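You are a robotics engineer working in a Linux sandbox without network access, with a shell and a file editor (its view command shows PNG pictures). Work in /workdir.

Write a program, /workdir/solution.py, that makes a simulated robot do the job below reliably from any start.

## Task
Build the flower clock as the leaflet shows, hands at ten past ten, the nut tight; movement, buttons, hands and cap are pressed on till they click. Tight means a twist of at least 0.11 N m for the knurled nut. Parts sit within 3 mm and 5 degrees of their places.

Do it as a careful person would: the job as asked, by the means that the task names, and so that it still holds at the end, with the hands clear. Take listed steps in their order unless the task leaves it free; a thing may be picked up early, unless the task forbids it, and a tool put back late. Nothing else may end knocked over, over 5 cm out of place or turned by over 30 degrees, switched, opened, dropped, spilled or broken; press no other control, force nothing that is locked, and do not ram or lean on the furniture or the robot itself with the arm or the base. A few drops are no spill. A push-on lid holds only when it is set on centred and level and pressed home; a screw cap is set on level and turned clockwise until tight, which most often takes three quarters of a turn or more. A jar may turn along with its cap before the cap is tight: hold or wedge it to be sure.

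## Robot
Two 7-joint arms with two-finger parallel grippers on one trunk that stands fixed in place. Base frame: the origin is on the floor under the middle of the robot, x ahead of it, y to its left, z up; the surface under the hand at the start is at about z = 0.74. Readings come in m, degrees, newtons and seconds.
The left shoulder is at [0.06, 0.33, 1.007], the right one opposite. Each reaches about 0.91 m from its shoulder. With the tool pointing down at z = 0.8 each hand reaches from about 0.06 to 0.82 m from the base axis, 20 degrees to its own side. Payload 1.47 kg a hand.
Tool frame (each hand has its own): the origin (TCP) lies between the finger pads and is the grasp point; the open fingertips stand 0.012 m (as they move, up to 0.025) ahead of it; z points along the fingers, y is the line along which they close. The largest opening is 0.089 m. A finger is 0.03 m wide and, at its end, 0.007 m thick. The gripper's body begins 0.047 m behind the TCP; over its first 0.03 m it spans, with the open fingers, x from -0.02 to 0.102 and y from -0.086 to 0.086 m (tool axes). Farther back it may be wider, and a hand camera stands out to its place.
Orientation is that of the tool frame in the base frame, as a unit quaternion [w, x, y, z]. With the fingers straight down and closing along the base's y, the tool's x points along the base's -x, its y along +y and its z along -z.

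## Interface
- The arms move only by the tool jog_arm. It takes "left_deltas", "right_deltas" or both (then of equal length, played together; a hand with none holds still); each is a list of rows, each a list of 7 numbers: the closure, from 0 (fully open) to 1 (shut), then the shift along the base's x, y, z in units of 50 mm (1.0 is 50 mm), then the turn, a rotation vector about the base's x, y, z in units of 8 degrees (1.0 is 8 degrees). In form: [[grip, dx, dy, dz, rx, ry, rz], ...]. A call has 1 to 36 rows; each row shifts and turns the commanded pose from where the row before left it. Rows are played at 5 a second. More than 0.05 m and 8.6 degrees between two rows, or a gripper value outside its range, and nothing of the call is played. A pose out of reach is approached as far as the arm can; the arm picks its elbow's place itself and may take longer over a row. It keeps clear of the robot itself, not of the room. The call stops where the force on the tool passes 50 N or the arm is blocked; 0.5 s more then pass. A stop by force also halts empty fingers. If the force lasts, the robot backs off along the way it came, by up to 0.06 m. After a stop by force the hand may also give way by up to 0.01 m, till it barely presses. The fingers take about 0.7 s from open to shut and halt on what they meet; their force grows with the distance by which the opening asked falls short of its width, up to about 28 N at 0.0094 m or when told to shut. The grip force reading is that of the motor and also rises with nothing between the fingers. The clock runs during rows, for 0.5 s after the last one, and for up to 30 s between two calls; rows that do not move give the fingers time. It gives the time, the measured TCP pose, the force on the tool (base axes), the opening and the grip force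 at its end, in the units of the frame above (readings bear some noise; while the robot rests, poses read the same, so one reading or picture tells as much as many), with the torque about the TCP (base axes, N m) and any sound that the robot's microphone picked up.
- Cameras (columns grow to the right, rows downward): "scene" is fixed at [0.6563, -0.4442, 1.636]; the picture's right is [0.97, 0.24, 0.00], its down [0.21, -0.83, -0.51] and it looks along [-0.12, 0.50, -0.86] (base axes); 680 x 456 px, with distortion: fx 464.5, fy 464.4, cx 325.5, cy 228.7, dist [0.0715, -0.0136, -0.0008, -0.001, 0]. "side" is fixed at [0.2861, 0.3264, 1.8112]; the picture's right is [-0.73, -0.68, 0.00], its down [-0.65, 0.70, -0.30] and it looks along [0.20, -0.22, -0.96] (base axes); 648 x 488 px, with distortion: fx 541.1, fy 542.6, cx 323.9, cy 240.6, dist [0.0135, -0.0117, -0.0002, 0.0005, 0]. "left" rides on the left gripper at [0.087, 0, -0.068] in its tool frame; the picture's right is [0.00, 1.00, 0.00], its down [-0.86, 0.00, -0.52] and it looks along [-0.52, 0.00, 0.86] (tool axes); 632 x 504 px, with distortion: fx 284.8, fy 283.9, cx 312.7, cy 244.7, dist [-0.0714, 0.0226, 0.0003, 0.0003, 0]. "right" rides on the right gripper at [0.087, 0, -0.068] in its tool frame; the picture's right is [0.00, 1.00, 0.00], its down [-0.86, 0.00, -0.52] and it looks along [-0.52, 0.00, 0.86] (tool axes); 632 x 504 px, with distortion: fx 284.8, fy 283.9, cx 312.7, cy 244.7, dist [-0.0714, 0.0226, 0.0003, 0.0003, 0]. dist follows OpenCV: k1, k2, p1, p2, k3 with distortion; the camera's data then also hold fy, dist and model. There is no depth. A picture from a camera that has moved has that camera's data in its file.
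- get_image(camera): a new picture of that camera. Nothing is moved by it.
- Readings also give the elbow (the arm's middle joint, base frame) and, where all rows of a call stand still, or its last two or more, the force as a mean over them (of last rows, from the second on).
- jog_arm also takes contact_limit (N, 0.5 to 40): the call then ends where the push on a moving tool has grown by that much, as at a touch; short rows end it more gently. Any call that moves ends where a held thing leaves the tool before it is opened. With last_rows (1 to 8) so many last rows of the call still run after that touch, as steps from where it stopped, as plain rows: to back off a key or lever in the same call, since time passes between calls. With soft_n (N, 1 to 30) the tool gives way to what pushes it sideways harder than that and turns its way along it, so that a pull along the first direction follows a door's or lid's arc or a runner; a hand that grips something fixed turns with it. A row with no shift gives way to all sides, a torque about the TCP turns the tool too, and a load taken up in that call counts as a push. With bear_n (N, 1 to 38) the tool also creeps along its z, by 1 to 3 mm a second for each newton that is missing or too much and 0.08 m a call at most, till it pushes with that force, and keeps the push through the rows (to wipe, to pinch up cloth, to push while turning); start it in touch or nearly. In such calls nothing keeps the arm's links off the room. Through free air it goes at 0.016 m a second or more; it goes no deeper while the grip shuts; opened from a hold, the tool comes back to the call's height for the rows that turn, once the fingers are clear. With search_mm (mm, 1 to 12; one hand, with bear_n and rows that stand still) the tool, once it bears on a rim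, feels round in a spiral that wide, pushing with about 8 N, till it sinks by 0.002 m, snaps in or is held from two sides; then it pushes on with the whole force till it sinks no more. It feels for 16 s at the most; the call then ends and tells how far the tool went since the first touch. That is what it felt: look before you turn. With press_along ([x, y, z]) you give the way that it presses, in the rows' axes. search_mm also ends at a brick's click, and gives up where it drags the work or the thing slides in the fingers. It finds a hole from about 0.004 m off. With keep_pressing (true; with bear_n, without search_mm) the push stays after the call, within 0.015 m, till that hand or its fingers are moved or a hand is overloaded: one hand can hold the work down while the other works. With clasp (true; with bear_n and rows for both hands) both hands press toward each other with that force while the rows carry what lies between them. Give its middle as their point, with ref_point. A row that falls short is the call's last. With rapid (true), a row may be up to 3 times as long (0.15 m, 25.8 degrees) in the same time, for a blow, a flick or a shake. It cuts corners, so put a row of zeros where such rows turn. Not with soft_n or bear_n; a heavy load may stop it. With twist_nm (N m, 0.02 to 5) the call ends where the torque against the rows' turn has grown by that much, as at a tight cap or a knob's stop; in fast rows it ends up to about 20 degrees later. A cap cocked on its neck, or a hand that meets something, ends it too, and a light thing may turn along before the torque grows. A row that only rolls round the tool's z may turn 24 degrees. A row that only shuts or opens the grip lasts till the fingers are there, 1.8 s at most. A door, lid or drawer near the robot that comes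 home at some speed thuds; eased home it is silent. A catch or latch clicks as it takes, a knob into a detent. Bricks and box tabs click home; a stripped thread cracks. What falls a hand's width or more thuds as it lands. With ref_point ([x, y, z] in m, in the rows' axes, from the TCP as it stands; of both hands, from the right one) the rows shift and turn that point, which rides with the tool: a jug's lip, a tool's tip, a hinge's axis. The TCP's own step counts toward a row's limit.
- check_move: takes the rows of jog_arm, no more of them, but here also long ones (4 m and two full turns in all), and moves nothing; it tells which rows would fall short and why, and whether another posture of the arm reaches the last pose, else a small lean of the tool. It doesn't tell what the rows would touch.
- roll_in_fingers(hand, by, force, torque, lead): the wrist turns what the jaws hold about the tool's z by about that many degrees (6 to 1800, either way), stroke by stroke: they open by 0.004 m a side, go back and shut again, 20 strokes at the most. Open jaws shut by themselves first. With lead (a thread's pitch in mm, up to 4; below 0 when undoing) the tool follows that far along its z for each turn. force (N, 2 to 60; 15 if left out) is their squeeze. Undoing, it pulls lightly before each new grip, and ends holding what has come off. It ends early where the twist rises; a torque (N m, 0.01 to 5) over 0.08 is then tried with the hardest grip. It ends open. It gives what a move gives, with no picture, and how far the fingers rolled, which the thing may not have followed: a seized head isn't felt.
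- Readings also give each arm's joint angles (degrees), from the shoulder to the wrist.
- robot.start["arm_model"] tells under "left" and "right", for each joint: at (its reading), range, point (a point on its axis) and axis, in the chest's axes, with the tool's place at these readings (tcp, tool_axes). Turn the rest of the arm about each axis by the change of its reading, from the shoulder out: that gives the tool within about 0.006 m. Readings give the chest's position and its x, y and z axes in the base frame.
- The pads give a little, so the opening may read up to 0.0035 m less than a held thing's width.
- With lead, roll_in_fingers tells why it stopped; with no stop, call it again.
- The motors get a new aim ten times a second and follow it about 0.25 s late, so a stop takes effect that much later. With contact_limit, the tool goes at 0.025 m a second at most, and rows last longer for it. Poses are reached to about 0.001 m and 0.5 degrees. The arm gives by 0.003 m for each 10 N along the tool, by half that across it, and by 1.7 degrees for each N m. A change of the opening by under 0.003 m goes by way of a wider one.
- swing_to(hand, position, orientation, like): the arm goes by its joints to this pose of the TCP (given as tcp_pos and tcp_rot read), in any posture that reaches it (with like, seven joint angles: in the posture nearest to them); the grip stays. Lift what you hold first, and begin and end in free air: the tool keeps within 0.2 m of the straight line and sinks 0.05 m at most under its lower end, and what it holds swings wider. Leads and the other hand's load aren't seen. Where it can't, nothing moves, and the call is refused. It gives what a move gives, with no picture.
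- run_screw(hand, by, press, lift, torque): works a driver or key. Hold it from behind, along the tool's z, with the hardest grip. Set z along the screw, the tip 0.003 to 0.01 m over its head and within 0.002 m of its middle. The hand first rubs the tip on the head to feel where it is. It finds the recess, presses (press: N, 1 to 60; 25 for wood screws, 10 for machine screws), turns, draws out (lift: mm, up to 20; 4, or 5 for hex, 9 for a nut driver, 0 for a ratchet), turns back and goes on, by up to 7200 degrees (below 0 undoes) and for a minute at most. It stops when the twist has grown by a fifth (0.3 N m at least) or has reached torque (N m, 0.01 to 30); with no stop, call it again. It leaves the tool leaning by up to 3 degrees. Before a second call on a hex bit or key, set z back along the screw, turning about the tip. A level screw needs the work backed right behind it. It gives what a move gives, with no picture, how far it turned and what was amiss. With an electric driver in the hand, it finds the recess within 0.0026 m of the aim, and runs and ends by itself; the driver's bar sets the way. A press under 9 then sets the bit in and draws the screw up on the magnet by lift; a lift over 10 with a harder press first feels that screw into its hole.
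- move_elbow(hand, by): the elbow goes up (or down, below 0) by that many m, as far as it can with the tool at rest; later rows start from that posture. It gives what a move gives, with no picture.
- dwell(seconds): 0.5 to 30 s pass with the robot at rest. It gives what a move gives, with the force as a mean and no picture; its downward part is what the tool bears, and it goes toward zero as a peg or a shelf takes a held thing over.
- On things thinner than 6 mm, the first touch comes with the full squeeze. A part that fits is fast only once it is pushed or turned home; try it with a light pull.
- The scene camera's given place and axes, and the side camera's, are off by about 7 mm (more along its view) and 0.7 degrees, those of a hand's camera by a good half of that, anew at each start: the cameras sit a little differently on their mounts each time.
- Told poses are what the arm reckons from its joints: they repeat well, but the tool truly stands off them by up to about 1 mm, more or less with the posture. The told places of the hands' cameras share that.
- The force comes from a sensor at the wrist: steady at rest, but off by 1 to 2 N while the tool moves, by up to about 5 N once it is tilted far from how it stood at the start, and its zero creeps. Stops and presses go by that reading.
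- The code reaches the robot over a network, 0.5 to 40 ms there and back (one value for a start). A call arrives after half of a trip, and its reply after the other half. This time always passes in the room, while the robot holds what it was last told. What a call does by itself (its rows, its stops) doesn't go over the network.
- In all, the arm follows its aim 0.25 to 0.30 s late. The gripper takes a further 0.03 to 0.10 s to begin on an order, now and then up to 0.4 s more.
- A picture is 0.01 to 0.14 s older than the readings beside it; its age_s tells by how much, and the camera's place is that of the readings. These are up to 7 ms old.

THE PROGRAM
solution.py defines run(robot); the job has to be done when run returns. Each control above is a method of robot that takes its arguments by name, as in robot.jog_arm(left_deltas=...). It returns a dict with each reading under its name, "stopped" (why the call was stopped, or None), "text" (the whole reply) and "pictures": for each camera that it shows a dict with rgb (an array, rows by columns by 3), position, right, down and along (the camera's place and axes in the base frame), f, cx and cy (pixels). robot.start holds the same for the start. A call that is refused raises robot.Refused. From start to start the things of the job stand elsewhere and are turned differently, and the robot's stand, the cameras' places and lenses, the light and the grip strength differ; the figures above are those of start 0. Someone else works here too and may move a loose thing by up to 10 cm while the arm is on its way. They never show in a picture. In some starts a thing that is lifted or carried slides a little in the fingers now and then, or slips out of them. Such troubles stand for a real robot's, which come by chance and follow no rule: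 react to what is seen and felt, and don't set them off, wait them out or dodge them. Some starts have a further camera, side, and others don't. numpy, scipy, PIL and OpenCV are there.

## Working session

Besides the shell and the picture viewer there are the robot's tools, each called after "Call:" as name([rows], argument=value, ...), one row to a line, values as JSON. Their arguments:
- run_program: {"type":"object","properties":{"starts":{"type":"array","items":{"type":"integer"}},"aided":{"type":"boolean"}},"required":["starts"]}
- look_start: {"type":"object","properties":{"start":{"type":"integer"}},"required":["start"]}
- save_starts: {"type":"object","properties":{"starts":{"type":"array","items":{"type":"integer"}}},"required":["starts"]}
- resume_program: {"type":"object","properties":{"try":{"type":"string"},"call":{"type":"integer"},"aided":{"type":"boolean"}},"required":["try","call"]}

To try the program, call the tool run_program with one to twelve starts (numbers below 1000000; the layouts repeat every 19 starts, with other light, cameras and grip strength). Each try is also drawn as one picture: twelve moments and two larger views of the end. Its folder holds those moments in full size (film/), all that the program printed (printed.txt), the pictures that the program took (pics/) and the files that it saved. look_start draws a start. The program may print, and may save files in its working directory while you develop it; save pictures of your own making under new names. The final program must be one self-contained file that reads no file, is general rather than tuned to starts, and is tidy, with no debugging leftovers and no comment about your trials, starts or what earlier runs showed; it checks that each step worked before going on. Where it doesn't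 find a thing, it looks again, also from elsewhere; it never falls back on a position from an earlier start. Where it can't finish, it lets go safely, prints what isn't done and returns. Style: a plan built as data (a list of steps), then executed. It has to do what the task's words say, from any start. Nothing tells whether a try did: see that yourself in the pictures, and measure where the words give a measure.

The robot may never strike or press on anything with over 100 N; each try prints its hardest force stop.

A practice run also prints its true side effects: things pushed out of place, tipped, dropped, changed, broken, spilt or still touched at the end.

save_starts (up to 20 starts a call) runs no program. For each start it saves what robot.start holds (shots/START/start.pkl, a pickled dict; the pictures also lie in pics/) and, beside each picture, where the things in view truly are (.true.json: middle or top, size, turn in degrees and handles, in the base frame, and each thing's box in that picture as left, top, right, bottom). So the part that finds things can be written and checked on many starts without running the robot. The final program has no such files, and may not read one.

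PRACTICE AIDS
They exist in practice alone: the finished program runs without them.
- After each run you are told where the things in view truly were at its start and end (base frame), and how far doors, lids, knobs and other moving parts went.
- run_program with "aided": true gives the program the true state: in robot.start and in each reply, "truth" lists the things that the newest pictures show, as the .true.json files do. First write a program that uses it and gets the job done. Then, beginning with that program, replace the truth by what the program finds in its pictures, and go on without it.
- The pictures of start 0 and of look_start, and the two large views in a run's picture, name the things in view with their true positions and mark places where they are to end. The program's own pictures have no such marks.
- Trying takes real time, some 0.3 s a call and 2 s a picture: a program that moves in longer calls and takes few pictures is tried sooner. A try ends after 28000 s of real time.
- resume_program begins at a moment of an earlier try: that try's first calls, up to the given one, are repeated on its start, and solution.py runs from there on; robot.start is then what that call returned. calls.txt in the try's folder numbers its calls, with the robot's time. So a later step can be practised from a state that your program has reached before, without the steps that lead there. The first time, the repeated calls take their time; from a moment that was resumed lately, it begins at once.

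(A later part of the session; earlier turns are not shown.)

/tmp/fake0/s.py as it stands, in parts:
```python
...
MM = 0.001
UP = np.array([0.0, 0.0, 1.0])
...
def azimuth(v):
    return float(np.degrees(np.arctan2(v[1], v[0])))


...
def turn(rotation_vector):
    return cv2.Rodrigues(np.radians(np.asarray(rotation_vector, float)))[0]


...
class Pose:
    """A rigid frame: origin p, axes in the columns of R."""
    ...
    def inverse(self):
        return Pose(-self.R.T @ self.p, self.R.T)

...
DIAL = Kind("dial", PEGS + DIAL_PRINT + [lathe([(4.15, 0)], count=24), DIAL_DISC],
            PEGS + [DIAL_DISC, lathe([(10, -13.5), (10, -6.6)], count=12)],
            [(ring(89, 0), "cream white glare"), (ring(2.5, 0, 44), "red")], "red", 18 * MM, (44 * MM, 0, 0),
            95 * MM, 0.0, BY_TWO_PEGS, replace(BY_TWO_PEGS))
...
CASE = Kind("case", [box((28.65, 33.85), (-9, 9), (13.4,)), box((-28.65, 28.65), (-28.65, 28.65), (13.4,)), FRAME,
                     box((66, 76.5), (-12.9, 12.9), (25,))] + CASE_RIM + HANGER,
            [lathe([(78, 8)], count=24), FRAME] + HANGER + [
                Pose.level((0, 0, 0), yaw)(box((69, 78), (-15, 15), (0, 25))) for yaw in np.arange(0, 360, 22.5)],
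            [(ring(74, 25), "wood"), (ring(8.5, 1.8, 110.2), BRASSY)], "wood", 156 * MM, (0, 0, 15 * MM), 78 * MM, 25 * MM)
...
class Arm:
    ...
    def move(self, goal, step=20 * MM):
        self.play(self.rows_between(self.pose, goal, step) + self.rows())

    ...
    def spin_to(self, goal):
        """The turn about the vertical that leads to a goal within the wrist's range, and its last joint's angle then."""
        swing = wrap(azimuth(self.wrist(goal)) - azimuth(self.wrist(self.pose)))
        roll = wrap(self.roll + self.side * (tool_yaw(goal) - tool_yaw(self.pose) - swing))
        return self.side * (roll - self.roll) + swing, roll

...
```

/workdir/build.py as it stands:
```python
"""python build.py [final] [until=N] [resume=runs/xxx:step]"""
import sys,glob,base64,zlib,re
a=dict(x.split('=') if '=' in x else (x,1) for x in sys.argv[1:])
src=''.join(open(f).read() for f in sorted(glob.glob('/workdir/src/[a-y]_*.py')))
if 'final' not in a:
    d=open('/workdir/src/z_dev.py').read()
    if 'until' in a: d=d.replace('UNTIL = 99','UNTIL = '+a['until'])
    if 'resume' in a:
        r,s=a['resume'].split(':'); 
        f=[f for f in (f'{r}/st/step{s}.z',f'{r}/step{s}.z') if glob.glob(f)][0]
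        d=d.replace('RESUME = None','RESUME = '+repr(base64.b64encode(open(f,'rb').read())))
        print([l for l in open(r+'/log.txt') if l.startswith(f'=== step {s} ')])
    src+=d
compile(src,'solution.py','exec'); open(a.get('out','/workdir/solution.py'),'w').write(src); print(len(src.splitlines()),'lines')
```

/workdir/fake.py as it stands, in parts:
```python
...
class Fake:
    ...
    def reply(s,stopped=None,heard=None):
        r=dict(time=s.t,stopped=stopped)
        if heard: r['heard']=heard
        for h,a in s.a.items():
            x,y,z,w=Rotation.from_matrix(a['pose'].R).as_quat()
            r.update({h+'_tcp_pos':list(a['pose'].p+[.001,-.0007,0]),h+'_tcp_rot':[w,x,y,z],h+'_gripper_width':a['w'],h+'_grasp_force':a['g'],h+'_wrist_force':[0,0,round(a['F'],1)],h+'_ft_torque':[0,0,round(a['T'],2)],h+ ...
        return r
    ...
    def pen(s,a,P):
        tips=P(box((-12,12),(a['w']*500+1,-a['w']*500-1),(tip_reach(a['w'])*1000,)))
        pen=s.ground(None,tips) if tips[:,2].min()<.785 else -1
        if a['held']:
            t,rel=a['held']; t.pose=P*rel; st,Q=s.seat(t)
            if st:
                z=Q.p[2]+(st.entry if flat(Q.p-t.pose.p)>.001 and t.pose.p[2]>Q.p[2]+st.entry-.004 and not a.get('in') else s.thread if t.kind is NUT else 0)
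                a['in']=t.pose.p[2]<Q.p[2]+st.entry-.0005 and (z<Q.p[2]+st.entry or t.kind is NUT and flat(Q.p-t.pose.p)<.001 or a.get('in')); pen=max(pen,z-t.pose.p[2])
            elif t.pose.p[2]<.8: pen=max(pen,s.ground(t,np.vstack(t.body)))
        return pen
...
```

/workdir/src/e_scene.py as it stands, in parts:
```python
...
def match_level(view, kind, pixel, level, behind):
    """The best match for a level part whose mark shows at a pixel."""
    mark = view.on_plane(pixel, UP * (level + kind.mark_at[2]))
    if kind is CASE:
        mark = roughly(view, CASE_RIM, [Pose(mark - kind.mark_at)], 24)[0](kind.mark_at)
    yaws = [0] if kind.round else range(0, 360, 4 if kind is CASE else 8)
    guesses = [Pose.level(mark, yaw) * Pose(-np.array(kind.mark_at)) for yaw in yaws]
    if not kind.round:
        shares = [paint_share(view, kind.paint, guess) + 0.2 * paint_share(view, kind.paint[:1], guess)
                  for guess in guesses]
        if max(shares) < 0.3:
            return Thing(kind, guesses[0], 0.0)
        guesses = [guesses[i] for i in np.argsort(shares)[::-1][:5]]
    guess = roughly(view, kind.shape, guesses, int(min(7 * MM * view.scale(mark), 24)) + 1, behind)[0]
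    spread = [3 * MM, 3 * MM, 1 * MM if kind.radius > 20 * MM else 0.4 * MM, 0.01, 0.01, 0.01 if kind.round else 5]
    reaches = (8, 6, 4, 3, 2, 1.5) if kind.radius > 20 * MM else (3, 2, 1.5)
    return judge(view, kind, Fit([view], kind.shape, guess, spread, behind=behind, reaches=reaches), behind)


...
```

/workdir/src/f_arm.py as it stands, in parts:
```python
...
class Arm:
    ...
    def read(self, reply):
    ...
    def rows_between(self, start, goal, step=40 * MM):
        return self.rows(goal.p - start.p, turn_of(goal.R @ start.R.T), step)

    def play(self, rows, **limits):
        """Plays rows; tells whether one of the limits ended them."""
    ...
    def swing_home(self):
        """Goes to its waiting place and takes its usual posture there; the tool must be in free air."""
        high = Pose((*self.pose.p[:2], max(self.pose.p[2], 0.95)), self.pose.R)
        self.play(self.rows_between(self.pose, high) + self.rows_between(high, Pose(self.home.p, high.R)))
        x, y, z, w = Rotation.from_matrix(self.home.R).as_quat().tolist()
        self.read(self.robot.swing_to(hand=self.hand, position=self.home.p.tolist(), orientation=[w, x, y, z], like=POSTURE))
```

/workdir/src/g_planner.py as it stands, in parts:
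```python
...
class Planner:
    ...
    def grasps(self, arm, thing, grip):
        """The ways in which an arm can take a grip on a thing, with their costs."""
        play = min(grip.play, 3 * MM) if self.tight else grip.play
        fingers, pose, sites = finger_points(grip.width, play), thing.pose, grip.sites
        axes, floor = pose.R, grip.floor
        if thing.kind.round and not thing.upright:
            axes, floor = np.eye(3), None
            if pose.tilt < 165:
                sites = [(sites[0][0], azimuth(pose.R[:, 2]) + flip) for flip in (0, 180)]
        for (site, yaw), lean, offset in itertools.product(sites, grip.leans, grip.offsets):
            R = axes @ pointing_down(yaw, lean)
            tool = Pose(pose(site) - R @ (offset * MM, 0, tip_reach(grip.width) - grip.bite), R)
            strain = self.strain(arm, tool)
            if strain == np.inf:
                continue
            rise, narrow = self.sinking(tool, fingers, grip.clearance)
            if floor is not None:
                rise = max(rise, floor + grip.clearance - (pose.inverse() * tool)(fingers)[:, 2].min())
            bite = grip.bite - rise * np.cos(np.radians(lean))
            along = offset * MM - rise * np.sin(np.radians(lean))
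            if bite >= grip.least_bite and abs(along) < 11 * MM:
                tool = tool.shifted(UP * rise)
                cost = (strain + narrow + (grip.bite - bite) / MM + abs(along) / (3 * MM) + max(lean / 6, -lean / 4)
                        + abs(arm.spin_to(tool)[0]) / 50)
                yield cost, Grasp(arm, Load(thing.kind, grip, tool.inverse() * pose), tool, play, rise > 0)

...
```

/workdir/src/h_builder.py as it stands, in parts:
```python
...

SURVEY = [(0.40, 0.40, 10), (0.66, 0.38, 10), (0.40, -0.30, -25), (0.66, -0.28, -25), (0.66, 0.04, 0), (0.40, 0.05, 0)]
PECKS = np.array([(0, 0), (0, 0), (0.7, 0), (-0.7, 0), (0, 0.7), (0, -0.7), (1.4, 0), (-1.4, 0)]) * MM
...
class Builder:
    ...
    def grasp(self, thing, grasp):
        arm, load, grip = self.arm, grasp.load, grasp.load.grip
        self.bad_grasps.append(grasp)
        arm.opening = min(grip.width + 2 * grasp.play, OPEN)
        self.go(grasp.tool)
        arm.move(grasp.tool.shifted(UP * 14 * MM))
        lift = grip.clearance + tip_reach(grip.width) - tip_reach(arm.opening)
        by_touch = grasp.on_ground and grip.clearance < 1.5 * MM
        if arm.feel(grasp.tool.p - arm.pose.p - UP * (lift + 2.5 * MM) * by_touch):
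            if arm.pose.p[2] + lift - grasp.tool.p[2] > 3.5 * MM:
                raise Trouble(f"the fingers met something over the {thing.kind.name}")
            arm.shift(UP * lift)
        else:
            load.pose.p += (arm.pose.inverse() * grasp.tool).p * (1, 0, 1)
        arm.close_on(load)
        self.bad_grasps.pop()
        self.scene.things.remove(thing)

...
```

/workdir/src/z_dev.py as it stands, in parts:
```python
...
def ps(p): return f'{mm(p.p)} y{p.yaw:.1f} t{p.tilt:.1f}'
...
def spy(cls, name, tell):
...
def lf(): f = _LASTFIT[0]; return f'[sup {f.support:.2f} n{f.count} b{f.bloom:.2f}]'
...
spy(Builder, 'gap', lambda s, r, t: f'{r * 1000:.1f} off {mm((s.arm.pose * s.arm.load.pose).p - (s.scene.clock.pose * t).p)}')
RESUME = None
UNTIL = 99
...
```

View /workdir/v/m.png

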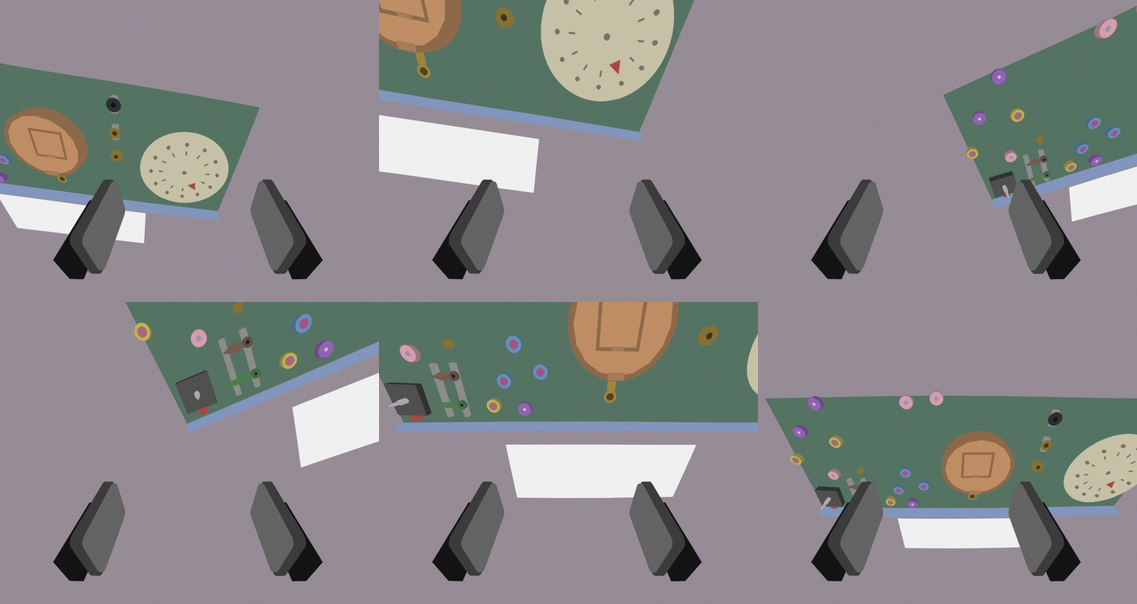

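```bash
cd /workdir; python - <<'E'
import re
p='src/f_arm.py'; s=open(p).read()
s=s.replace("""        self.play(self.rows_between(self.pose, high) + self.rows_between(high, Pose(self.home.p, high.R)))
""","""        swing = azimuth(self.home.p - self.shoulder) - azimuth(high.p - self.shoulder)
        aside = Pose(self.home.p, turn(UP * swing) @ high.R)
        self.play(self.rows_between(self.pose, high) + self.rows_between(high, aside))
""")
open(p,'w').write(s)
p='src/h_builder.py'; s=open(p).read()
s=s.replace("(0.66, 0.04, 0)","(0.64, 0.0, 0)")
open(p,'w').write(s)
p='src/z_dev.py'; s=open(p).read()
s=s.replace("RESUME = None","spy(Scene, 'locate_board', lambda s, r, *a: f'{ps(s.board)} {lf()}')\nRESUME = None")
open(p,'w').write(s)
E
python fake.py 0 | cut -c1-200; cut -c1-200 /tmp/fake0/log.txt | tail -20
```

```text
added blue button
added cap
movement: the movement would not go on
movement: the movement would not go on
movement: the movement would not go on
movement: the movement would not go on
movement: the movement would not go on
Not done: movement, rubber washer, dial, brass washer, nut, purple button at 12, yellow button at 1, pink button at 2, blue button at 3, purple button at 4, yellow button at 5, pink button at 6, blue 
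sim 269s real 23s cpu 24s calls 301 pics 96 0:226!
fast 0 thread 4.5
   gap 0.0s: 23.1 off (-1.4 0.0 23.1)
289 256s l _co.guide.shift 2r d(0.0 0.0 3.0) a0  -> (540.7 119.3 814.5) F[0, 0, 0.0] Tz0 w55.5 g25 q7 -82  
290 256s l _co.guide.line_up.look get_image #95  -> (540.7 119.3 814.5) F[0, 0, 0.0] Tz0 w55.5 g25 q7 -82  
   see_load 0.0s: (-0.3 0.0 30.0) y-180.0 t179.7 world (540.0 120.0 784.5) y-0.0 t0.4 [sup 0.92 n453 b0.38]
   see_clock 0.0s: True (541.4 120.0 749.6) y-0.0 t0.0 [sup 0.99 n673 b-0.20]
291 257s l _co.guide.line_up.move 2r d(2.8 0.0 0.0) a0  -> (543.6 119.3 814.5) F[0, 0, 0.0] Tz0 w55.5 g25 q7 -83  
292 257s l _co.guide.line_up.look get_image #96  -> (543.6 119.3 814.5) F[0, 0, 0.0] Tz0 w55.5 g25 q7 -83  
   see_load 0.0s: (-0.3 0.0 30.0) y-180.0 t179.7 world (542.8 120.0 784.5) y-0.0 t0.4 [sup 0.92 n453 b0.38]
   see_clock 0.0s: True (541.4 120.0 749.6) y-0.0 t0.0 [sup 0.99 n680 b-0.19]
   gap 0.0s: 25.9 off (1.4 0.0 25.9)
293 258s l _co.guide.feel 16r d(0.0 0.0 -29.9) a0 {'contact_limit': 3} -> (543.6 119.3 811.7) F[0, 0, 0.4] Tz0 w55.5 g25 q7 -83 contact 
   gap 0.0s: 23.1 off (1.4 0.0 23.1)
294 259s l _co.guide.shift 2r d(0.0 0.0 3.0) a0  -> (543.6 119.3 814.5) F[0, 0, 0.0] Tz0 w55.5 g25 q7 -83  
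295 261s l let_go.set_down.go.travel 8r d(-66.9 -130.0 33.9) a0  -> (476.7 -10.7 848.5) F[0, 0, 0.0] Tz0 w55.5 g25 q7 -67  
296 263s l withdraw.let_go.set_down.move 4r d(-0.0 0.0 -48.0) a0  -> (476.7 -10.7 824.6) F[0, 0, np.float64(44.0)] Tz0 w55.5 g25 q7 -67  
297 263s l withdraw.let_go.set_down.feel 10r d(0.0 0.0 -26.0) a0 {'contact_limit': 2.0} -> (476.7 -10.7 828.7) F[0, 0, 0.4] Tz0 w55.5 g25 q7 -67 contact 
298 264s l let_go.set_down.release.open_to 1r d(0.0 0.0 0.0) a0  -> (476.7 -10.7 828.5) F[0, 0, 0.0] Tz0 w63.0 g0.2 q7 -67  
299 265s l withdraw.let_go.open_to 1r d(0.0 0.0 0.0) a0  -> (476.7 -10.7 828.5) F[0, 0, 0.0] Tz0 w71.0 g0.2 q7 -67  
300 266s l withdraw.let_go.go.travel 3r d(0.0 0.0 14.3) a0  -> (476.7 -10.7 842.8) F[0, 0, 0.0] Tz0 w71.0 g0.2 q7 -67  
301 269s l withdraw.go.travel 15r d(-135.7 480.0 157.2) a50  -> (341.0 469.3 1000.0) F[0, 0, 0.0] Tz0 w71.0 g0.2 q7 -83  
```

```bash
cd /workdir; sed -i "s/pen=s.ground(None,tips) if/pen=s.ground(a['held'] and a['held'][0],tips)-.002*(a['w']>.05) if/; s/round(a\['F'\],1)/round(float(a['F']),1)/" fake.py; python fake.py 0 | cut -c1-200; grep -n locate_board /tmp/fake0/log.txt; sed -n '/=== step 0/,/=== step 2/p' /tmp/fake0/log.txt | cut -c1-190 | head -60
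```

```text
added blue button
added cap
rubber washer: the place of the rubber washer cannot be reached
dial: the dial would not go on
dial: the dial would not go on
dial: the dial would not go on
dial: the dial would not go on
dial: the dial would not go on
Not done: dial, brass washer, nut, purple button at 12, yellow button at 1, pink button at 2, blue button at 3, purple button at 4, yellow button at 5, pink button at 6, blue button at 7, purple butto
sim 239s real 16s cpu 17s calls 170 pics 40 0:27 1:40 2:127!
fast 1 thread 4.5
18:   locate_board 1.4s: (552.0 120.3 751.1) y-0.1 t0.0 [sup 0.34 n1434 b-0.13]
26:   locate_board 1.4s: (549.4 119.2 750.2) y0.0 t0.0 [sup 0.25 n1515 b0.50]
=== step 0 movement after call 22
   plan_grasp 0.1s: movement (649.8 -254.3 753.7) y-3.0 t0.0 s0.79: right grip (649.8 -254.3 782.3) yaw -3 lean 0 in(0.0 0.0 28.5) ground False play 0.006
23 35s l take.use.go.travel 8r d(-211.9 50.3 122.7) a35  -> (341.0 469.3 1000.0) F[0, 0, 0.0] Tz0 w88.8 g0.2 q7 -83  
24 38s r _co.take.go.travel 12r d(309.7 215.7 -155.8) a47  -> (650.7 -255.0 844.2) F[0, 0, 0.0] Tz0 w68.0 g0.2 q7 -96  
25 38s r _co.take.inspect.look get_image #9  -> (650.7 -255.0 844.2) F[0, 0, 0.0] Tz0 w68.0 g0.2 q7 -96  
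   inspect 1.1s: movement (649.8 -254.3 753.7) y-3.0 t0.0 s0.79 -> movement (650.1 -258.5 752.3) y-3.0 t0.0 s0.92
   plan_grasp 0.1s: movement (650.1 -258.5 752.3) y-3.0 t0.0 s0.92: right grip (650.1 -258.5 780.8) yaw -3 lean 0 in(0.0 -0.0 28.5) ground False play 0.006
26 39s r take.grasp.go.travel 2r d(0.4 -4.2 -1.4) a0  -> (651.1 -259.2 842.8) F[0, 0, 0.0] Tz0 w68.0 g0.2 q7 -96  
27 40s r _co.take.grasp.move 4r d(-0.0 0.0 -48.0) a0  -> (651.1 -259.1 794.8) F[0, 0, 0.0] Tz0 w68.0 g0.2 q7 -96  
28 43s r _co.take.grasp.feel 9r d(0.0 -0.0 -14.0) a0 {'contact_limit': 2.0} -> (651.1 -259.1 780.8) F[0, 0, 0.0] Tz0 w68.0 g0.2 q7 -96  
29 43s r _co.take.grasp.close_on 1r d(0.0 0.0 0.0) a0  -> (651.1 -259.1 780.8) F[0, 0, 0.0] Tz0 w55.5 g25 q7 -96  
30 47s r _co.guide.go.travel 17r d(-108.9 378.7 65.9) a3  -> (542.2 119.5 846.8) F[0, 0, 0.0] Tz0 w55.5 g25 q7 -63  
31 47s r _co.guide.line_up.look get_image #10  -> (542.2 119.5 846.8) F[0, 0, 0.0] Tz0 w55.5 g25 q7 -63  
   see_load 0.0s: (-0.3 0.0 30.0) y-180.0 t179.7 world (541.5 120.2 816.8) y-0.0 t0.3 [sup 0.93 n452 b0.42]
   see_clock 0.0s: True (541.3 120.0 750.0) y0.0 t0.0 [sup 1.00 n640 b-0.20]
   gap 0.0s: 57.8 off (0.2 0.2 57.8)
32 51s r _co.guide.feel 14r d(0.0 0.0 -50.9) a0 {'contact_limit': 2.0} -> (542.2 119.5 795.9) F[0, 0, 0.0] Tz0 w55.5 g25 q7 -63  
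33 51s r _co.guide.line_up.look get_image #11  -> (542.2 119.5 795.9) F[0, 0, 0.0] Tz0 w55.5 g25 q7 -63  
   see_load 0.0s: (-0.3 0.0 30.0) y-180.0 t179.8 world (541.5 120.2 765.8) y-0.0 t0.2 [sup 0.92 n452 b0.40]
   see_clock 0.0s: True (541.6 120.0 749.4) y-0.0 t0.0 [sup 0.95 n712 b-0.13]
   gap 0.0s: 7.4 off (-0.1 0.2 7.4)
34 52s r _co.guide.feel 7r d(0.0 0.0 -11.4) a0 {'contact_limit': 3} -> (542.2 119.5 794.2) F[0, 0, 0.4] Tz0 w55.5 g25 q7 -63 contact 
   gap 0.0s: 5.8 off (-0.1 0.2 5.8)
35 52s r _co.guide.shift 2r d(0.0 0.0 3.0) a0  -> (542.2 119.5 797.0) F[0, 0, 0.0] Tz0 w55.5 g25 q7 -63  
36 52s r _co.guide.line_up.look get_image #12  -> (542.2 119.5 797.0) F[0, 0, 0.0] Tz0 w55.5 g25 q7 -63  
   see_load 0.0s: (-0.4 -0.0 30.1) y180.0 t179.8 world (541.6 120.2 766.9) y-0.0 t0.2 [sup 0.92 n452 b0.39]
   see_clock 0.0s: True (541.6 120.0 749.5) y0.0 t0.1 [sup 0.95 n710 b-0.25]
   gap 0.0s: 8.4 off (0.0 0.2 8.4)
37 54s r _co.guide.feel 8r d(0.0 0.0 -12.4) a0 {'contact_limit': 3} -> (542.2 119.5 794.2) F[0, 0, 0.4] Tz0 w55.5 g25 q7 -63 contact 
   gap 0.0s: 5.6 off (0.0 0.2 5.6)
38 54s r _co.guide.shift 2r d(0.0 0.0 3.0) a0  -> (542.2 119.5 797.0) F[0, 0, 0.0] Tz0 w55.5 g25 q7 -63  
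39 54s r _co.guide.line_up.look get_image #13  -> (542.2 119.5 797.0) F[0, 0, 0.0] Tz0 w55.5 g25 q7 -63  
   see_load 0.0s: (-0.4 -0.0 30.1) y180.0 t179.8 world (541.6 120.2 767.0) y-0.0 t0.2 [sup 0.92 n452 b0.39]
   see_clock 0.0s: True (541.6 120.0 749.5) y-0.0 t0.1 [sup 0.96 n710 b-0.25]
40 55s r _co.guide.line_up.move 2r d(-0.7 -0.2 0.0) a0  -> (541.5 119.3 797.0) F[0, 0, 0.0] Tz0 w55.5 g25 q7 -63  
41 55s r _co.guide.line_up.look get_image #14  -> (541.5 119.3 797.0) F[0, 0, 0.0] Tz0 w55.5 g25 q7 -63  
   see_load 0.0s: (-0.3 0.0 30.1) y-180.0 t179.8 world (540.9 120.0 767.0) y-0.0 t0.2 [sup 0.92 n452 b0.40]
   see_clock 0.0s: True (541.6 120.0 749.5) y-0.0 t0.1 [sup 0.96 n707 b-0.20]
   gap 0.0s: 8.5 off (-0.7 0.0 8.5)
42 57s r _co.guide.feel 8r d(0.0 0.0 -12.5) a0 {'contact_limit': 3} -> (541.5 119.3 789.8) F[0, 0, 0.4] Tz0 w55.5 g25 q7 -63 contact 
   gap 0.0s: 1.3 off (-0.7 0.0 1.3)
43 58s r _co.press.feel 8r d(-2.1 -2.0 -13.0) a0 {'contact_limit': 10.0} -> (541.5 119.3 789.8) F[0, 0, 0.4] Tz0 w55.5 g25 q7 -63 contact ['snap']
44 59s r _co.release.open_to 1r d(0.0 0.0 0.0) a0  -> (541.5 119.3 789.6) F[0, 0, 0.0] Tz0 w63.0 g0.2 q7 -63  
45 60s r _co.confirm.go.travel 5r d(0.0 0.0 53.2) a0  -> (541.5 119.3 842.8) F[0, 0, 0.0] Tz0 w63.0 g0.2 q7 -63  
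46 60s r _co.confirm.look get_image #15  -> (541.5 119.3 842.8) F[0, 0, 0.0] Tz0 w63.0 g0.2 q7 -63  
   see_clock 0.0s: True (541.4 120.0 750.0) y-0.0 t0.0 [sup 0.96 n733 b-0.26]
   seen_at 0.0s: movement (540.5 120.0 760.5) y-0.0 t0.0 s0.93 miss (-0.9 0.0 1.5) y-0.0 t0.0 [sup 0.93 n320 b-0.01]
=== step 1 rubber washer after call 46
   plan_grasp 0.2s: rubber washer (430.6 265.4 758.3) y-0.0 t0.0 s0.92: left grip (430.6 265.4 783.3) yaw 45 lean 0 in(-0.0 0.0 25.1) ground True play 0.006
47 64s r take.use.go.travel 18r d(-200.5 -590.0 157.2) a50  -> (341.0 -470.7 1000.0) F[0, 0, 0.0] Tz0 w63.0 g0.2 q7 -83  
48 66s l _co.take.go.travel 8r d(90.3 -204.5 -155.8) a5  -> (431.3 264.8 844.2) F[0, 0, 0.0] Tz0 w38.0 g0.2 q7 -51  
49 66s l _co.take.inspect.look get_image #16  -> (431.3 264.8 844.2) F[0, 0, 0.0] Tz0 w38.0 g0.2 q7 -51  
   inspect 0.2s: rubber washer (430.6 265.4 758.3) y-0.0 t0.0 s0.92 -> rubber washer (431.2 264.3 758.3) y0.0 t0.0 s0.96
   plan_grasp 0.2s: rubber washer (431.2 264.3 758.3) y0.0 t0.0 s0.96: left grip (431.2 264.3 783.3) yaw 45 lean 0 in(0.0 -0.0 25.1) ground True play 0.006
50 67s l take.grasp.go.travel 2r d(0.9 -1.2 -1.4) a0  -> (432.2 263.6 842.8) F[0, 0, 0.0] Tz0 w38.0 g0.2 q7 -51  
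51 69s l _co.take.grasp.move 4r d(-0.1 0.1 -45.5) a0  -> (432.1 263.7 797.3) F[0, 0, 0.0] Tz0 w38.0 g0.2 q7 -51  
52 71s l _co.take.grasp.feel 10r d(-0.0 -0.0 -17.6) a0 {'contact_limit': 2.0} -> (432.1 263.7 779.8) F[0, 0, 0.0] Tz0 w38.0 g0.2 q7 -51  
53 72s l _co.take.grasp.close_on 1r d(0.0 0.0 0.0) a0  -> (432.1 263.7 779.8) F[0, 0, 0.0] Tz0 w25.5 g5 q7 -51  
54 75s l let_go.set_down.go.travel 13r d(44.8 -274.3 63.1) a5  -> (476.9 -10.6 842.8) F[0, 0, 0.0] Tz0 w25.5 g5 q7 -27  
55 76s l _co.let_go.set_down.move 4r d(0.0 0.0 -47.8) a0  -> (476.9 -10.6 795.1) F[0, 0, 0.0] Tz0 w25.5 g5 q7 -27  
```

```bash
cd /workdir; python - <<'E'
def sub(p,a,b):
    s=open(p).read(); assert s.count(a)==1,(p,a,s.count(a)); open(p,'w').write(s.replace(a,b))
sub('src/g_planner.py',"""                cost = (strain + narrow + (grip.bite - bite) / MM + abs(along) / (3 * MM) + max(lean / 6, -lean / 4)
                        + abs(arm.spin_to(tool)[0]) / 50)""","""                cost = (strain + narrow + 6 * (grip.bite - bite) / (grip.bite - grip.least_bite) + abs(along) / (3 * MM)
                        + max(lean / 6, -lean / 4) + abs(arm.spin_to(tool)[0]) / 50)""")
sub('src/h_builder.py',"""        else:
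            load.pose.p += (arm.pose.inverse() * grasp.tool).p * (1, 0, 1)
""","""        elif by_touch:
            arm.move(grasp.tool)
""")
sub('src/e_scene.py',"1 * MM if kind.radius > 20 * MM else 0.4 * MM, 0.01","1 * MM if kind in (DIAL, CASE) else 0.2 * MM, 0.01")
E
cat > ed.py <<'E'
def sub(p,a,b):
    p='/workdir/'+p; s=open(p).read(); assert s.count(a)==1,(p,a,s.count(a)); open(p,'w').write(s.replace(a,b))
E
python fake.py 0 | cut -c1-200; sed -n '/=== step 2/,/=== step 3/p' /tmp/fake0/log.txt | cut -c1-190 | head -24
```

```text
added blue button
added cap
purple button at 12: the purple button at 12 is not seen in its place
purple button at 12: the purple button at 12 is not seen in its place
purple button at 12: the purple button at 12 would not go on
purple button at 12: the purple button at 12 is not seen in its place
purple button at 12: no purple button was found
Not done: purple button at 12, yellow button at 1, pink button at 2, blue button at 3, purple button at 4, yellow button at 5, pink button at 6, blue button at 7, purple button at 8, yellow button at 
sim 548s real 45s cpu 45s calls 498 pics 154 0:28 1:17 2:23 3:33 4:125 5:286!
fast 4 thread -0.09
=== step 2 dial after call 62
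   plan_grasp 0.0s: dial (551.2 419.8 780.6) y35.0 t0.0 s0.91: left grip (608.8 460.1 796.6) yaw 35 lean 0 in(70.4 0.0 16.0) ground True play 0.0035
63 82s r take.use.go.travel 18r d(-201.3 -590.0 157.1) a50  -> (341.0 -470.7 1000.0) F[0, 0, 0.0] Tz0 w33.0 g0.2 q7 -83  
64 84s l _co.take.go.travel 9r d(268.6 -9.7 -155.8) a15  -> (609.6 459.6 844.2) F[0, 0, 0.0] Tz0 w85.0 g0.2 q7 -84  
65 84s l _co.take.inspect.look get_image #21  -> (609.6 459.6 844.2) F[0, 0, 0.0] Tz0 w85.0 g0.2 q7 -84  
   inspect 0.2s: dial (551.2 419.8 780.6) y35.0 t0.0 s0.91 -> dial (551.7 419.8 780.4) y35.0 t0.0 s0.88
   plan_grasp 0.0s: dial (551.7 419.8 780.4) y35.0 t0.0 s0.88: left grip (609.3 460.2 796.4) yaw 35 lean 0 in(70.4 0.0 16.0) ground True play 0.0035
66 85s l take.grasp.go.travel 2r d(0.8 -0.1 -1.4) a0  -> (610.3 459.5 842.8) F[0, 0, 0.0] Tz0 w85.0 g0.2 q7 -84  
67 86s l _co.take.grasp.move 3r d(-0.1 0.1 -32.4) a0  -> (610.2 459.5 810.4) F[0, 0, 0.0] Tz0 w85.0 g0.2 q7 -84  
68 89s l _co.take.grasp.feel 11r d(0.0 0.0 -19.0) a0 {'contact_limit': 2.0} -> (610.2 459.5 791.4) F[0, 0, 0.0] Tz0 w85.0 g0.2 q7 -84  
69 90s l _co.take.grasp.move 2r d(0.0 0.0 5.0) a0  -> (610.2 459.5 796.4) F[0, 0, 0.0] Tz0 w85.0 g0.2 q7 -84  
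70 91s l _co.take.grasp.close_on 1r d(0.0 0.0 0.0) a0  -> (610.2 459.5 796.4) F[0, 0, 0.0] Tz0 w77.5 g25 q7 -84  
71 94s l _co.guide.go.travel 14r d(2.4 -340.1 51.3) a35  -> (612.6 119.4 847.7) F[0, 0, 0.0] Tz0 w77.5 g25 q7 -85  
72 94s l _co.guide.line_up.look get_image #22  -> (612.6 119.4 847.7) F[0, 0, 0.0] Tz0 w77.5 g25 q7 -85  
   see_load 0.1s: (70.1 -0.2 16.6) y180.0 t179.8 world (541.6 120.0 831.1) y-0.0 t0.2 [sup 0.88 n676 b-0.63]
   gap 0.0s: 49.2 off (0.2 -0.1 49.2)
73 96s l _co.guide.feel 8r d(0.0 0.0 -26.9) a0 {'contact_limit': 2.0} -> (612.6 119.4 820.8) F[0, 0, 0.0] Tz0 w77.5 g25 q7 -85  
74 96s l _co.guide.line_up.look get_image #23  -> (612.6 119.4 820.8) F[0, 0, 0.0] Tz0 w77.5 g25 q7 -85  
   see_load 0.1s: (70.1 -0.2 16.6) y180.0 t179.8 world (541.6 120.0 804.2) y-0.0 t0.2 [sup 0.88 n676 b-0.63]
   gap 0.0s: 22.3 off (0.2 -0.1 22.3)
75 99s l _co.guide.feel 15r d(0.0 0.0 -26.3) a0 {'contact_limit': 2.5} -> (612.6 119.4 797.9) F[0, 0, 0.4] Tz0 w77.5 g25 q7 -85 contact 
   gap 0.0s: -0.6 off (0.2 -0.1 -0.6)
76 100s l _co.release.open_to 1r d(0.0 0.0 0.0) a0  -> (612.6 119.4 797.7) F[0, 0, 0.0] Tz0 w85.0 g0.2 q7 -85  
77 101s l _co.confirm.go.travel 5r d(0.0 0.0 45.1) a0  -> (612.6 119.4 842.8) F[0, 0, 0.0] Tz0 w85.0 g0.2 q7 -85  
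```

```bash
cd /workdir; sed -n '/=== step 5/,/=== step 6/p' /tmp/fake0/log.txt | cut -c1-190 | grep -v "^[0-9]" | head -24;  sed -n '/=== step 3/,/=== step 5/p' /tmp/fake0/log.txt | cut -c1-190 | grep "seen_at"
```

```text
=== step 5 purple button at 12 after call 216
   plan_grasp 0.1s: purple button (402.9 -196.9 756.7) y-144.1 t31.6 s0.90: left CARRY (400.9 -198.6 783.8) yaw 40 lean 0 in(-2.7 0.0 27.1) ground False play 0.006
   inspect 0.1s: purple button (402.9 -196.9 756.7) y-144.1 t31.6 s0.90 -> purple button (400.1 -199.7 750.3) y0.0 t0.0 s0.78
   plan_grasp 0.2s: purple button (400.1 -199.7 750.3) y0.0 t0.0 s0.78: left grip (400.1 -199.7 778.2) yaw 45 lean 0 in(-0.0 0.0 27.9) ground False play 0.006
   see_load 0.0s: (0.8 0.0 27.3) y-135.0 t179.8 world (612.8 119.4 818.8) y-0.0 t0.1 [sup 1.00 n120 b0.11]
   see_clock 0.1s: True (541.9 119.6 781.7) y-0.1 t0.1 [sup 0.93 n789 b-0.51]
   gap 0.0s: 37.0 off (-1.1 -0.1 37.0)
   see_load 0.0s: (1.0 0.0 27.0) y-135.0 t179.7 world (612.7 119.3 788.3) y-0.0 t0.3 [sup 1.00 n121 b0.06]
   see_clock 0.1s: True (541.9 119.8 781.3) y-0.0 t0.2 [sup 0.76 n814 b-0.60]
   see_load 0.0s: (1.1 0.0 27.0) y-135.0 t179.6 world (613.9 119.8 788.3) y-0.0 t0.4 [sup 1.00 n121 b0.05]
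   see_clock 0.1s: True (541.9 119.8 781.3) y-0.0 t0.2 [sup 0.75 n814 b-0.62]
   gap 0.0s: 7.2 off (-0.0 -0.0 7.2)
   gap 0.0s: 5.7 off (-0.0 -0.0 5.7)
   see_load 0.0s: (1.0 0.0 27.0) y-135.0 t179.6 world (613.9 119.8 789.7) y-0.0 t0.4 [sup 1.00 n121 b0.05]
   see_clock 0.1s: True (541.9 119.8 781.3) y-0.0 t0.2 [sup 0.76 n809 b-0.60]
   gap 0.0s: 8.5 off (-0.0 -0.0 8.5)
   gap 0.0s: 5.7 off (-0.0 -0.0 5.7)
   see_load 0.0s: (1.0 0.0 27.0) y-135.0 t179.6 world (613.9 119.8 789.7) y-0.0 t0.4 [sup 1.00 n121 b0.05]
   see_clock 0.1s: True (541.9 119.8 781.3) y-0.0 t0.2 [sup 0.76 n810 b-0.60]
   see_load 0.0s: (1.0 0.0 27.0) y-135.0 t179.5 world (613.4 119.3 789.7) y-0.0 t0.5 [sup 1.00 n121 b0.05]
   see_clock 0.1s: True (541.9 119.8 781.3) y-0.0 t0.2 [sup 0.76 n812 b-0.61]
   gap 0.0s: 8.5 off (-0.5 -0.5 8.5)
   gap 0.0s: 5.7 off (-0.5 -0.5 5.7)
   see_load 0.0s: (1.0 0.0 27.0) y-135.0 t179.5 world (613.4 119.3 789.7) y-0.0 t0.5 [sup 1.00 n121 b0.05]
   seen_at 0.0s: brass washer (541.1 120.0 781.9) y-0.0 t0.1 s0.96 miss (-0.3 0.0 0.1) y0.0 t0.0 [sup 1.00 n47 b-0.44]
   seen_at 0.0s: nut (541.1 120.0 783.6) y-0.0 t0.1 s0.97 miss (-0.3 0.0 0.1) y0.0 t0.0 [sup 1.00 n71 b-0.43]
```

```bash
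cd /workdir; python build.py
```

```text
1721 lines
```

Call:
run_program(starts=[0,1,2,4])

```text
start 0: the program ran to its end; ended at 11 s after 6 calls; force stops 0; side effects: none; picture: runs/015_start0/film.png
truly, at the start (base frame, m): rubber washer middle [0.432, 0.265, 0.758], turned -90.0 degrees; brass washer middle [0.492, 0.265, 0.758], turned -90.0 degrees; clock dial middle [0.552, 0.42, 0.774], turned -55.0 degrees; clock movement middle [0.658, -0.259, 0.774], turned -93.0 degrees; knurled nut middle [0.552, 0.265, 0.753], turned -90.0 degrees; purple flower button middle [0.674, -0.039, 0.754], turned -77.0 degrees; yellow flower button middle [0.667, -0.097, 0.754], turned 104.0 degrees; pink flower button middle [0.394, 0.033, 0.754], turned -69.0 degrees; blue flower button middle [0.567, -0.044, 0.754], turned -13.0 degrees; purple flower button middle [0.46, -0.256, 0.754], turned 133.0 degrees; yellow flower button middle [0.531, -0.297, 0.754], turned 160.0 degrees; pink flower button middle [0.401, -0.023, 0.754], turned 151.0 degrees; blue flower button middle [0.623, -0.069, 0.754], turned -20.0 degrees; purple flower button middle [0.401, -0.199, 0.754], turned -38.0 degrees; yellow flower button middle [0.485, -0.186, 0.754], turned 83.0 degrees; pink flower button middle [0.576, -0.222, 0.754], turned -10.0 degrees
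truly, at the end (base frame, m): rubber washer middle [0.432, 0.265, 0.758], turned -90.0 degrees; brass washer middle [0.492, 0.265, 0.758], turned -90.0 degrees; clock dial middle [0.552, 0.42, 0.774], turned -55.0 degrees; clock movement middle [0.658, -0.259, 0.774], turned -93.0 degrees; knurled nut middle [0.552, 0.265, 0.753], turned -90.0 degrees; purple flower button middle [0.674, -0.039, 0.754], turned -77.0 degrees; yellow flower button middle [0.667, -0.097, 0.754], turned 104.0 degrees; pink flower button middle [0.394, 0.033, 0.754], turned -69.0 degrees; blue flower button middle [0.567, -0.044, 0.754], turned -13.0 degrees; purple flower button middle [0.46, -0.256, 0.754], turned 133.0 degrees; yellow flower button middle [0.531, -0.297, 0.754], turned 160.0 degrees; pink flower button middle [0.401, -0.023, 0.754], turned 151.0 degrees; blue flower button middle [0.623, -0.069, 0.754], turned -20.0 degrees; purple flower button middle [0.401, -0.199, 0.754], turned -38.0 degrees; yellow flower button middle [0.485, -0.186, 0.754], turned 83.0 degrees; pink flower button middle [0.576, -0.222, 0.754], turned -10.0 degrees
Traceback (most recent call last):
  File "solution.py", line 1718, in run
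    try: _run(tap)
         ~~~~^^^^^
  File "solution.py", line 1599, in run
    builder.survey()
    ~~~~~~~~~~~~~~^^
  File "solution.py", line 1669, in wrapped
    try: r = f(s, *a, **k)
             ~^^^^^^^^^^^^
  File "solution.py", line 1188, in survey
    seen.append((arm, self.look_from(arm, Pose((x, y, 1.0), pointing_down(yaw)))))
                      ~~~~~~~~~~~~~~^^^^^^^^^^^^^^^^^^^^^^^^^^^^^^^^^^^^^^^^^^^^
  File "solution.py", line 1177, in look_from
    return arm.look()
           ~~~~~~~~^^
  File "solution.py", line 870, in look
    self.read(reply)
    ~~~~~~~~~^^^^^^^
  File "solution.py", line 858, in read
    w, x, y, z = reply[self.hand + "_tcp_rot"]
                 ~~~~~^^^^^^^^^^^^^^^^^^^^^^^^
KeyError: 'left_tcp_rot'

sim 11s real 18s cpu 0s calls 6 pics 1

start 1: the program ran to its end; ended at 9 s after 6 calls; force stops 0; side effects: none; picture: runs/015_start1/film.png
truly, at the start (base frame, m): rubber washer middle [0.482, 0.165, 0.758], turned -90.0 degrees; brass washer middle [0.542, 0.165, 0.758], turned -90.0 degrees; clock dial middle [0.602, 0.32, 0.774], turned -55.0 degrees; clock movement middle [0.524, -0.182, 0.774], turned -62.0 degrees; knurled nut middle [0.602, 0.165, 0.753], turned -90.0 degrees; purple flower button middle [0.611, -0.122, 0.754], turned 149.0 degrees; yellow flower button middle [0.596, -0.358, 0.754], turned -14.0 degrees; pink flower button middle [0.557, -0.407, 0.751], turned 175.0 degrees; blue flower button middle [0.462, -0.048, 0.754], turned -156.0 degrees; purple flower button middle [0.412, -0.148, 0.745], turned 36.0 degrees; yellow flower button middle [0.41, -0.301, 0.745], turned 73.0 degrees; pink flower button middle [0.451, -0.307, 0.754], turned 90.0 degrees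; blue flower button middle [0.503, -0.391, 0.754], turned -125.0 degrees; purple flower button middle [0.437, -0.361, 0.751], turned 59.0 degrees; yellow flower button middle [0.548, -0.32, 0.754], turned -159.0 degrees; pink flower button middle [0.53, -0.26, 0.754], turned 110.0 degrees
truly, at the end (base frame, m): rubber washer middle [0.482, 0.165, 0.758], turned -90.0 degrees; brass washer middle [0.542, 0.165, 0.758], turned -90.0 degrees; clock dial middle [0.602, 0.32, 0.774], turned -55.0 degrees; clock movement middle [0.524, -0.182, 0.774], turned -62.0 degrees; knurled nut middle [0.602, 0.165, 0.753], turned -90.0 degrees; purple flower button middle [0.611, -0.122, 0.754], turned 149.0 degrees; yellow flower button middle [0.596, -0.358, 0.754], turned -14.0 degrees; pink flower button middle [0.557, -0.407, 0.751], turned 175.0 degrees; blue flower button middle [0.462, -0.048, 0.754], turned -156.0 degrees; purple flower button middle [0.412, -0.148, 0.745], turned 36.0 degrees; yellow flower button middle [0.41, -0.301, 0.745], turned 73.0 degrees; pink flower button middle [0.451, -0.307, 0.754], turned 90.0 degrees; blue flower button middle [0.503, -0.391, 0.754], turned -125.0 degrees; purple flower button middle [0.437, -0.361, 0.751], turned 59.0 degrees; yellow flower button middle [0.548, -0.32, 0.754], turned -159.0 degrees; pink flower button middle [0.53, -0.26, 0.754], turned 110.0 degrees
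Traceback (most recent call last):
  File "solution.py", line 1718, in run
    try: _run(tap)
         ~~~~^^^^^
  File "solution.py", line 1599, in run
    builder.survey()
    ~~~~~~~~~~~~~~^^
  File "solution.py", line 1669, in wrapped
    try: r = f(s, *a, **k)
             ~^^^^^^^^^^^^
  File "solution.py", line 1188, in survey
    seen.append((arm, self.look_from(arm, Pose((x, y, 1.0), pointing_down(yaw)))))
                      ~~~~~~~~~~~~~~^^^^^^^^^^^^^^^^^^^^^^^^^^^^^^^^^^^^^^^^^^^^
  File "solution.py", line 1177, in look_from
    return arm.look()
           ~~~~~~~~^^
  File "solution.py", line 870, in look
    self.read(reply)
    ~~~~~~~~~^^^^^^^
  File "solution.py", line 858, in read
    w, x, y, z = reply[self.hand + "_tcp_rot"]
                 ~~~~~^^^^^^^^^^^^^^^^^^^^^^^^
KeyError: 'left_tcp_rot'

sim 9s real 16s cpu 0s calls 6 pics 1

start 2: the program ran to its end; ended at 10 s after 6 calls; force stops 0; side effects: none; picture: runs/015_start2/film.png
truly, at the start (base frame, m): rubber washer middle [0.382, 0.265, 0.758], turned -90.0 degrees; brass washer middle [0.442, 0.265, 0.758], turned -90.0 degrees; clock dial middle [0.502, 0.42, 0.774], turned -55.0 degrees; clock movement middle [0.594, -0.039, 0.774], turned 0.0 degrees; knurled nut middle [0.502, 0.265, 0.753], turned -90.0 degrees; purple flower button middle [0.559, -0.263, 0.754], turned 83.0 degrees; yellow flower button middle [0.347, -0.252, 0.754], turned 72.0 degrees; pink flower button middle [0.528, 0.002, 0.754], turned -95.0 degrees; blue flower button middle [0.356, 0.015, 0.754], turned -9.0 degrees; purple flower button middle [0.442, -0.03, 0.754], turned 68.0 degrees; yellow flower button middle [0.467, -0.29, 0.754], turned 113.0 degrees; pink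 flower button middle [0.314, -0.18, 0.745], turned -180.0 degrees; blue flower button middle [0.609, -0.246, 0.754], turned 110.0 degrees; purple flower button middle [0.32, 0.19, 0.745], turned 56.0 degrees; yellow flower button middle [0.724, -0.165, 0.745], turned -89.0 degrees; pink flower button middle [0.358, -0.084, 0.754], turned 10.0 degrees
truly, at the end (base frame, m): rubber washer middle [0.382, 0.265, 0.758], turned -90.0 degrees; brass washer middle [0.442, 0.265, 0.758], turned -90.0 degrees; clock dial middle [0.502, 0.42, 0.774], turned -55.0 degrees; clock movement middle [0.594, -0.039, 0.774], turned 0.0 degrees; knurled nut middle [0.502, 0.265, 0.753], turned -90.0 degrees; purple flower button middle [0.559, -0.263, 0.754], turned 83.0 degrees; yellow flower button middle [0.347, -0.252, 0.754], turned 72.0 degrees; pink flower button middle [0.528, 0.002, 0.754], turned -95.0 degrees; blue flower button middle [0.356, 0.015, 0.754], turned -9.0 degrees; purple flower button middle [0.442, -0.03, 0.754], turned 68.0 degrees; yellow flower button middle [0.467, -0.29, 0.754], turned 113.0 degrees; pink flower button middle [0.314, -0.18, 0.745], turned -180.0 degrees; blue flower button middle [0.609, -0.246, 0.754], turned 110.0 degrees; purple flower button middle [0.32, 0.19, 0.745], turned 56.0 degrees; yellow flower button middle [0.724, -0.165, 0.745], turned -89.0 degrees; pink flower button middle [0.358, -0.084, 0.754], turned 10.0 degrees
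Traceback (most recent call last):
  File "solution.py", line 1718, in run
    try: _run(tap)
         ~~~~^^^^^
  File "solution.py", line 1599, in run
    builder.survey()
    ~~~~~~~~~~~~~~^^
  File "solution.py", line 1669, in wrapped
    try: r = f(s, *a, **k)
             ~^^^^^^^^^^^^
  File "solution.py", line 1188, in survey
    seen.append((arm, self.look_from(arm, Pose((x, y, 1.0), pointing_down(yaw)))))
                      ~~~~~~~~~~~~~~^^^^^^^^^^^^^^^^^^^^^^^^^^^^^^^^^^^^^^^^^^^^
  File "solution.py", line 1177, in look_from
    return arm.look()
           ~~~~~~~~^^
  File "solution.py", line 870, in look
    self.read(reply)
    ~~~~~~~~~^^^^^^^
  File "solution.py", line 858, in read
    w, x, y, z = reply[self.hand + "_tcp_rot"]
                 ~~~~~^^^^^^^^^^^^^^^^^^^^^^^^
KeyError: 'left_tcp_rot'

sim 10s real 17s cpu 0s calls 6 pics 1

start 4: the program ran to its end; ended at 10 s after 6 calls; force stops 0; side effects: none; picture: runs/015_start4/film.png
truly, at the start (base frame, m): rubber washer middle [0.482, 0.215, 0.758], turned -90.0 degrees; brass washer middle [0.542, 0.215, 0.758], turned -90.0 degrees; clock dial middle [0.602, 0.37, 0.774], turned -55.0 degrees; clock movement middle [0.664, -0.085, 0.774], turned 106.0 degrees; knurled nut middle [0.479, 0.146, 0.753], turned 118.0 degrees; purple flower button middle [0.687, -0.293, 0.754], turned -28.0 degrees; yellow flower button middle [0.622, -0.31, 0.754], turned 86.0 degrees; pink flower button middle [0.526, -0.058, 0.754], turned -165.0 degrees; blue flower button middle [0.681, -0.16, 0.754], turned -121.0 degrees; purple flower button middle [0.42, 0.095, 0.745], turned 31.0 degrees; yellow flower button middle [0.409, -0.089, 0.745], turned 172.0 degrees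; pink flower button middle [0.475, -0.047, 0.754], turned 70.0 degrees; blue flower button middle [0.426, -0.026, 0.745], turned 117.0 degrees; purple flower button middle [0.451, -0.306, 0.754], turned -97.0 degrees; yellow flower button middle [0.524, -0.269, 0.754], turned -70.0 degrees; pink flower button middle [0.418, 0.152, 0.745], turned -32.0 degrees
truly, at the end (base frame, m): rubber washer middle [0.482, 0.215, 0.758], turned -90.0 degrees; brass washer middle [0.542, 0.215, 0.758], turned -90.0 degrees; clock dial middle [0.602, 0.37, 0.774], turned -55.0 degrees; clock movement middle [0.664, -0.085, 0.774], turned 106.0 degrees; knurled nut middle [0.479, 0.146, 0.753], turned 118.0 degrees; purple flower button middle [0.687, -0.293, 0.754], turned -28.0 degrees; yellow flower button middle [0.622, -0.31, 0.754], turned 86.0 degrees; pink flower button middle [0.526, -0.058, 0.754], turned -165.0 degrees; blue flower button middle [0.681, -0.16, 0.754], turned -121.0 degrees; purple flower button middle [0.42, 0.095, 0.745], turned 31.0 degrees; yellow flower button middle [0.409, -0.089, 0.745], turned 172.0 degrees; pink flower button middle [0.475, -0.047, 0.754], turned 70.0 degrees; blue flower button middle [0.426, -0.026, 0.745], turned 117.0 degrees; purple flower button middle [0.451, -0.306, 0.754], turned -97.0 degrees; yellow flower button middle [0.524, -0.269, 0.754], turned -70.0 degrees; pink flower button middle [0.418, 0.152, 0.745], turned -32.0 degrees
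Traceback (most recent call last):
  File "solution.py", line 1718, in run
    try: _run(tap)
         ~~~~^^^^^
  File "solution.py", line 1599, in run
    builder.survey()
    ~~~~~~~~~~~~~~^^
  File "solution.py", line 1669, in wrapped
    try: r = f(s, *a, **k)
             ~^^^^^^^^^^^^
  File "solution.py", line 1188, in survey
    seen.append((arm, self.look_from(arm, Pose((x, y, 1.0), pointing_down(yaw)))))
                      ~~~~~~~~~~~~~~^^^^^^^^^^^^^^^^^^^^^^^^^^^^^^^^^^^^^^^^^^^^
  File "solution.py", line 1177, in look_from
    return arm.look()
           ~~~~~~~~^^
  File "solution.py", line 870, in look
    self.read(reply)
    ~~~~~~~~~^^^^^^^
  File "solution.py", line 858, in read
    w, x, y, z = reply[self.hand + "_tcp_rot"]
                 ~~~~~^^^^^^^^^^^^^^^^^^^^^^^^
KeyError: 'left_tcp_rot'

sim 10s real 17s cpu 0s calls 6 pics 1
```

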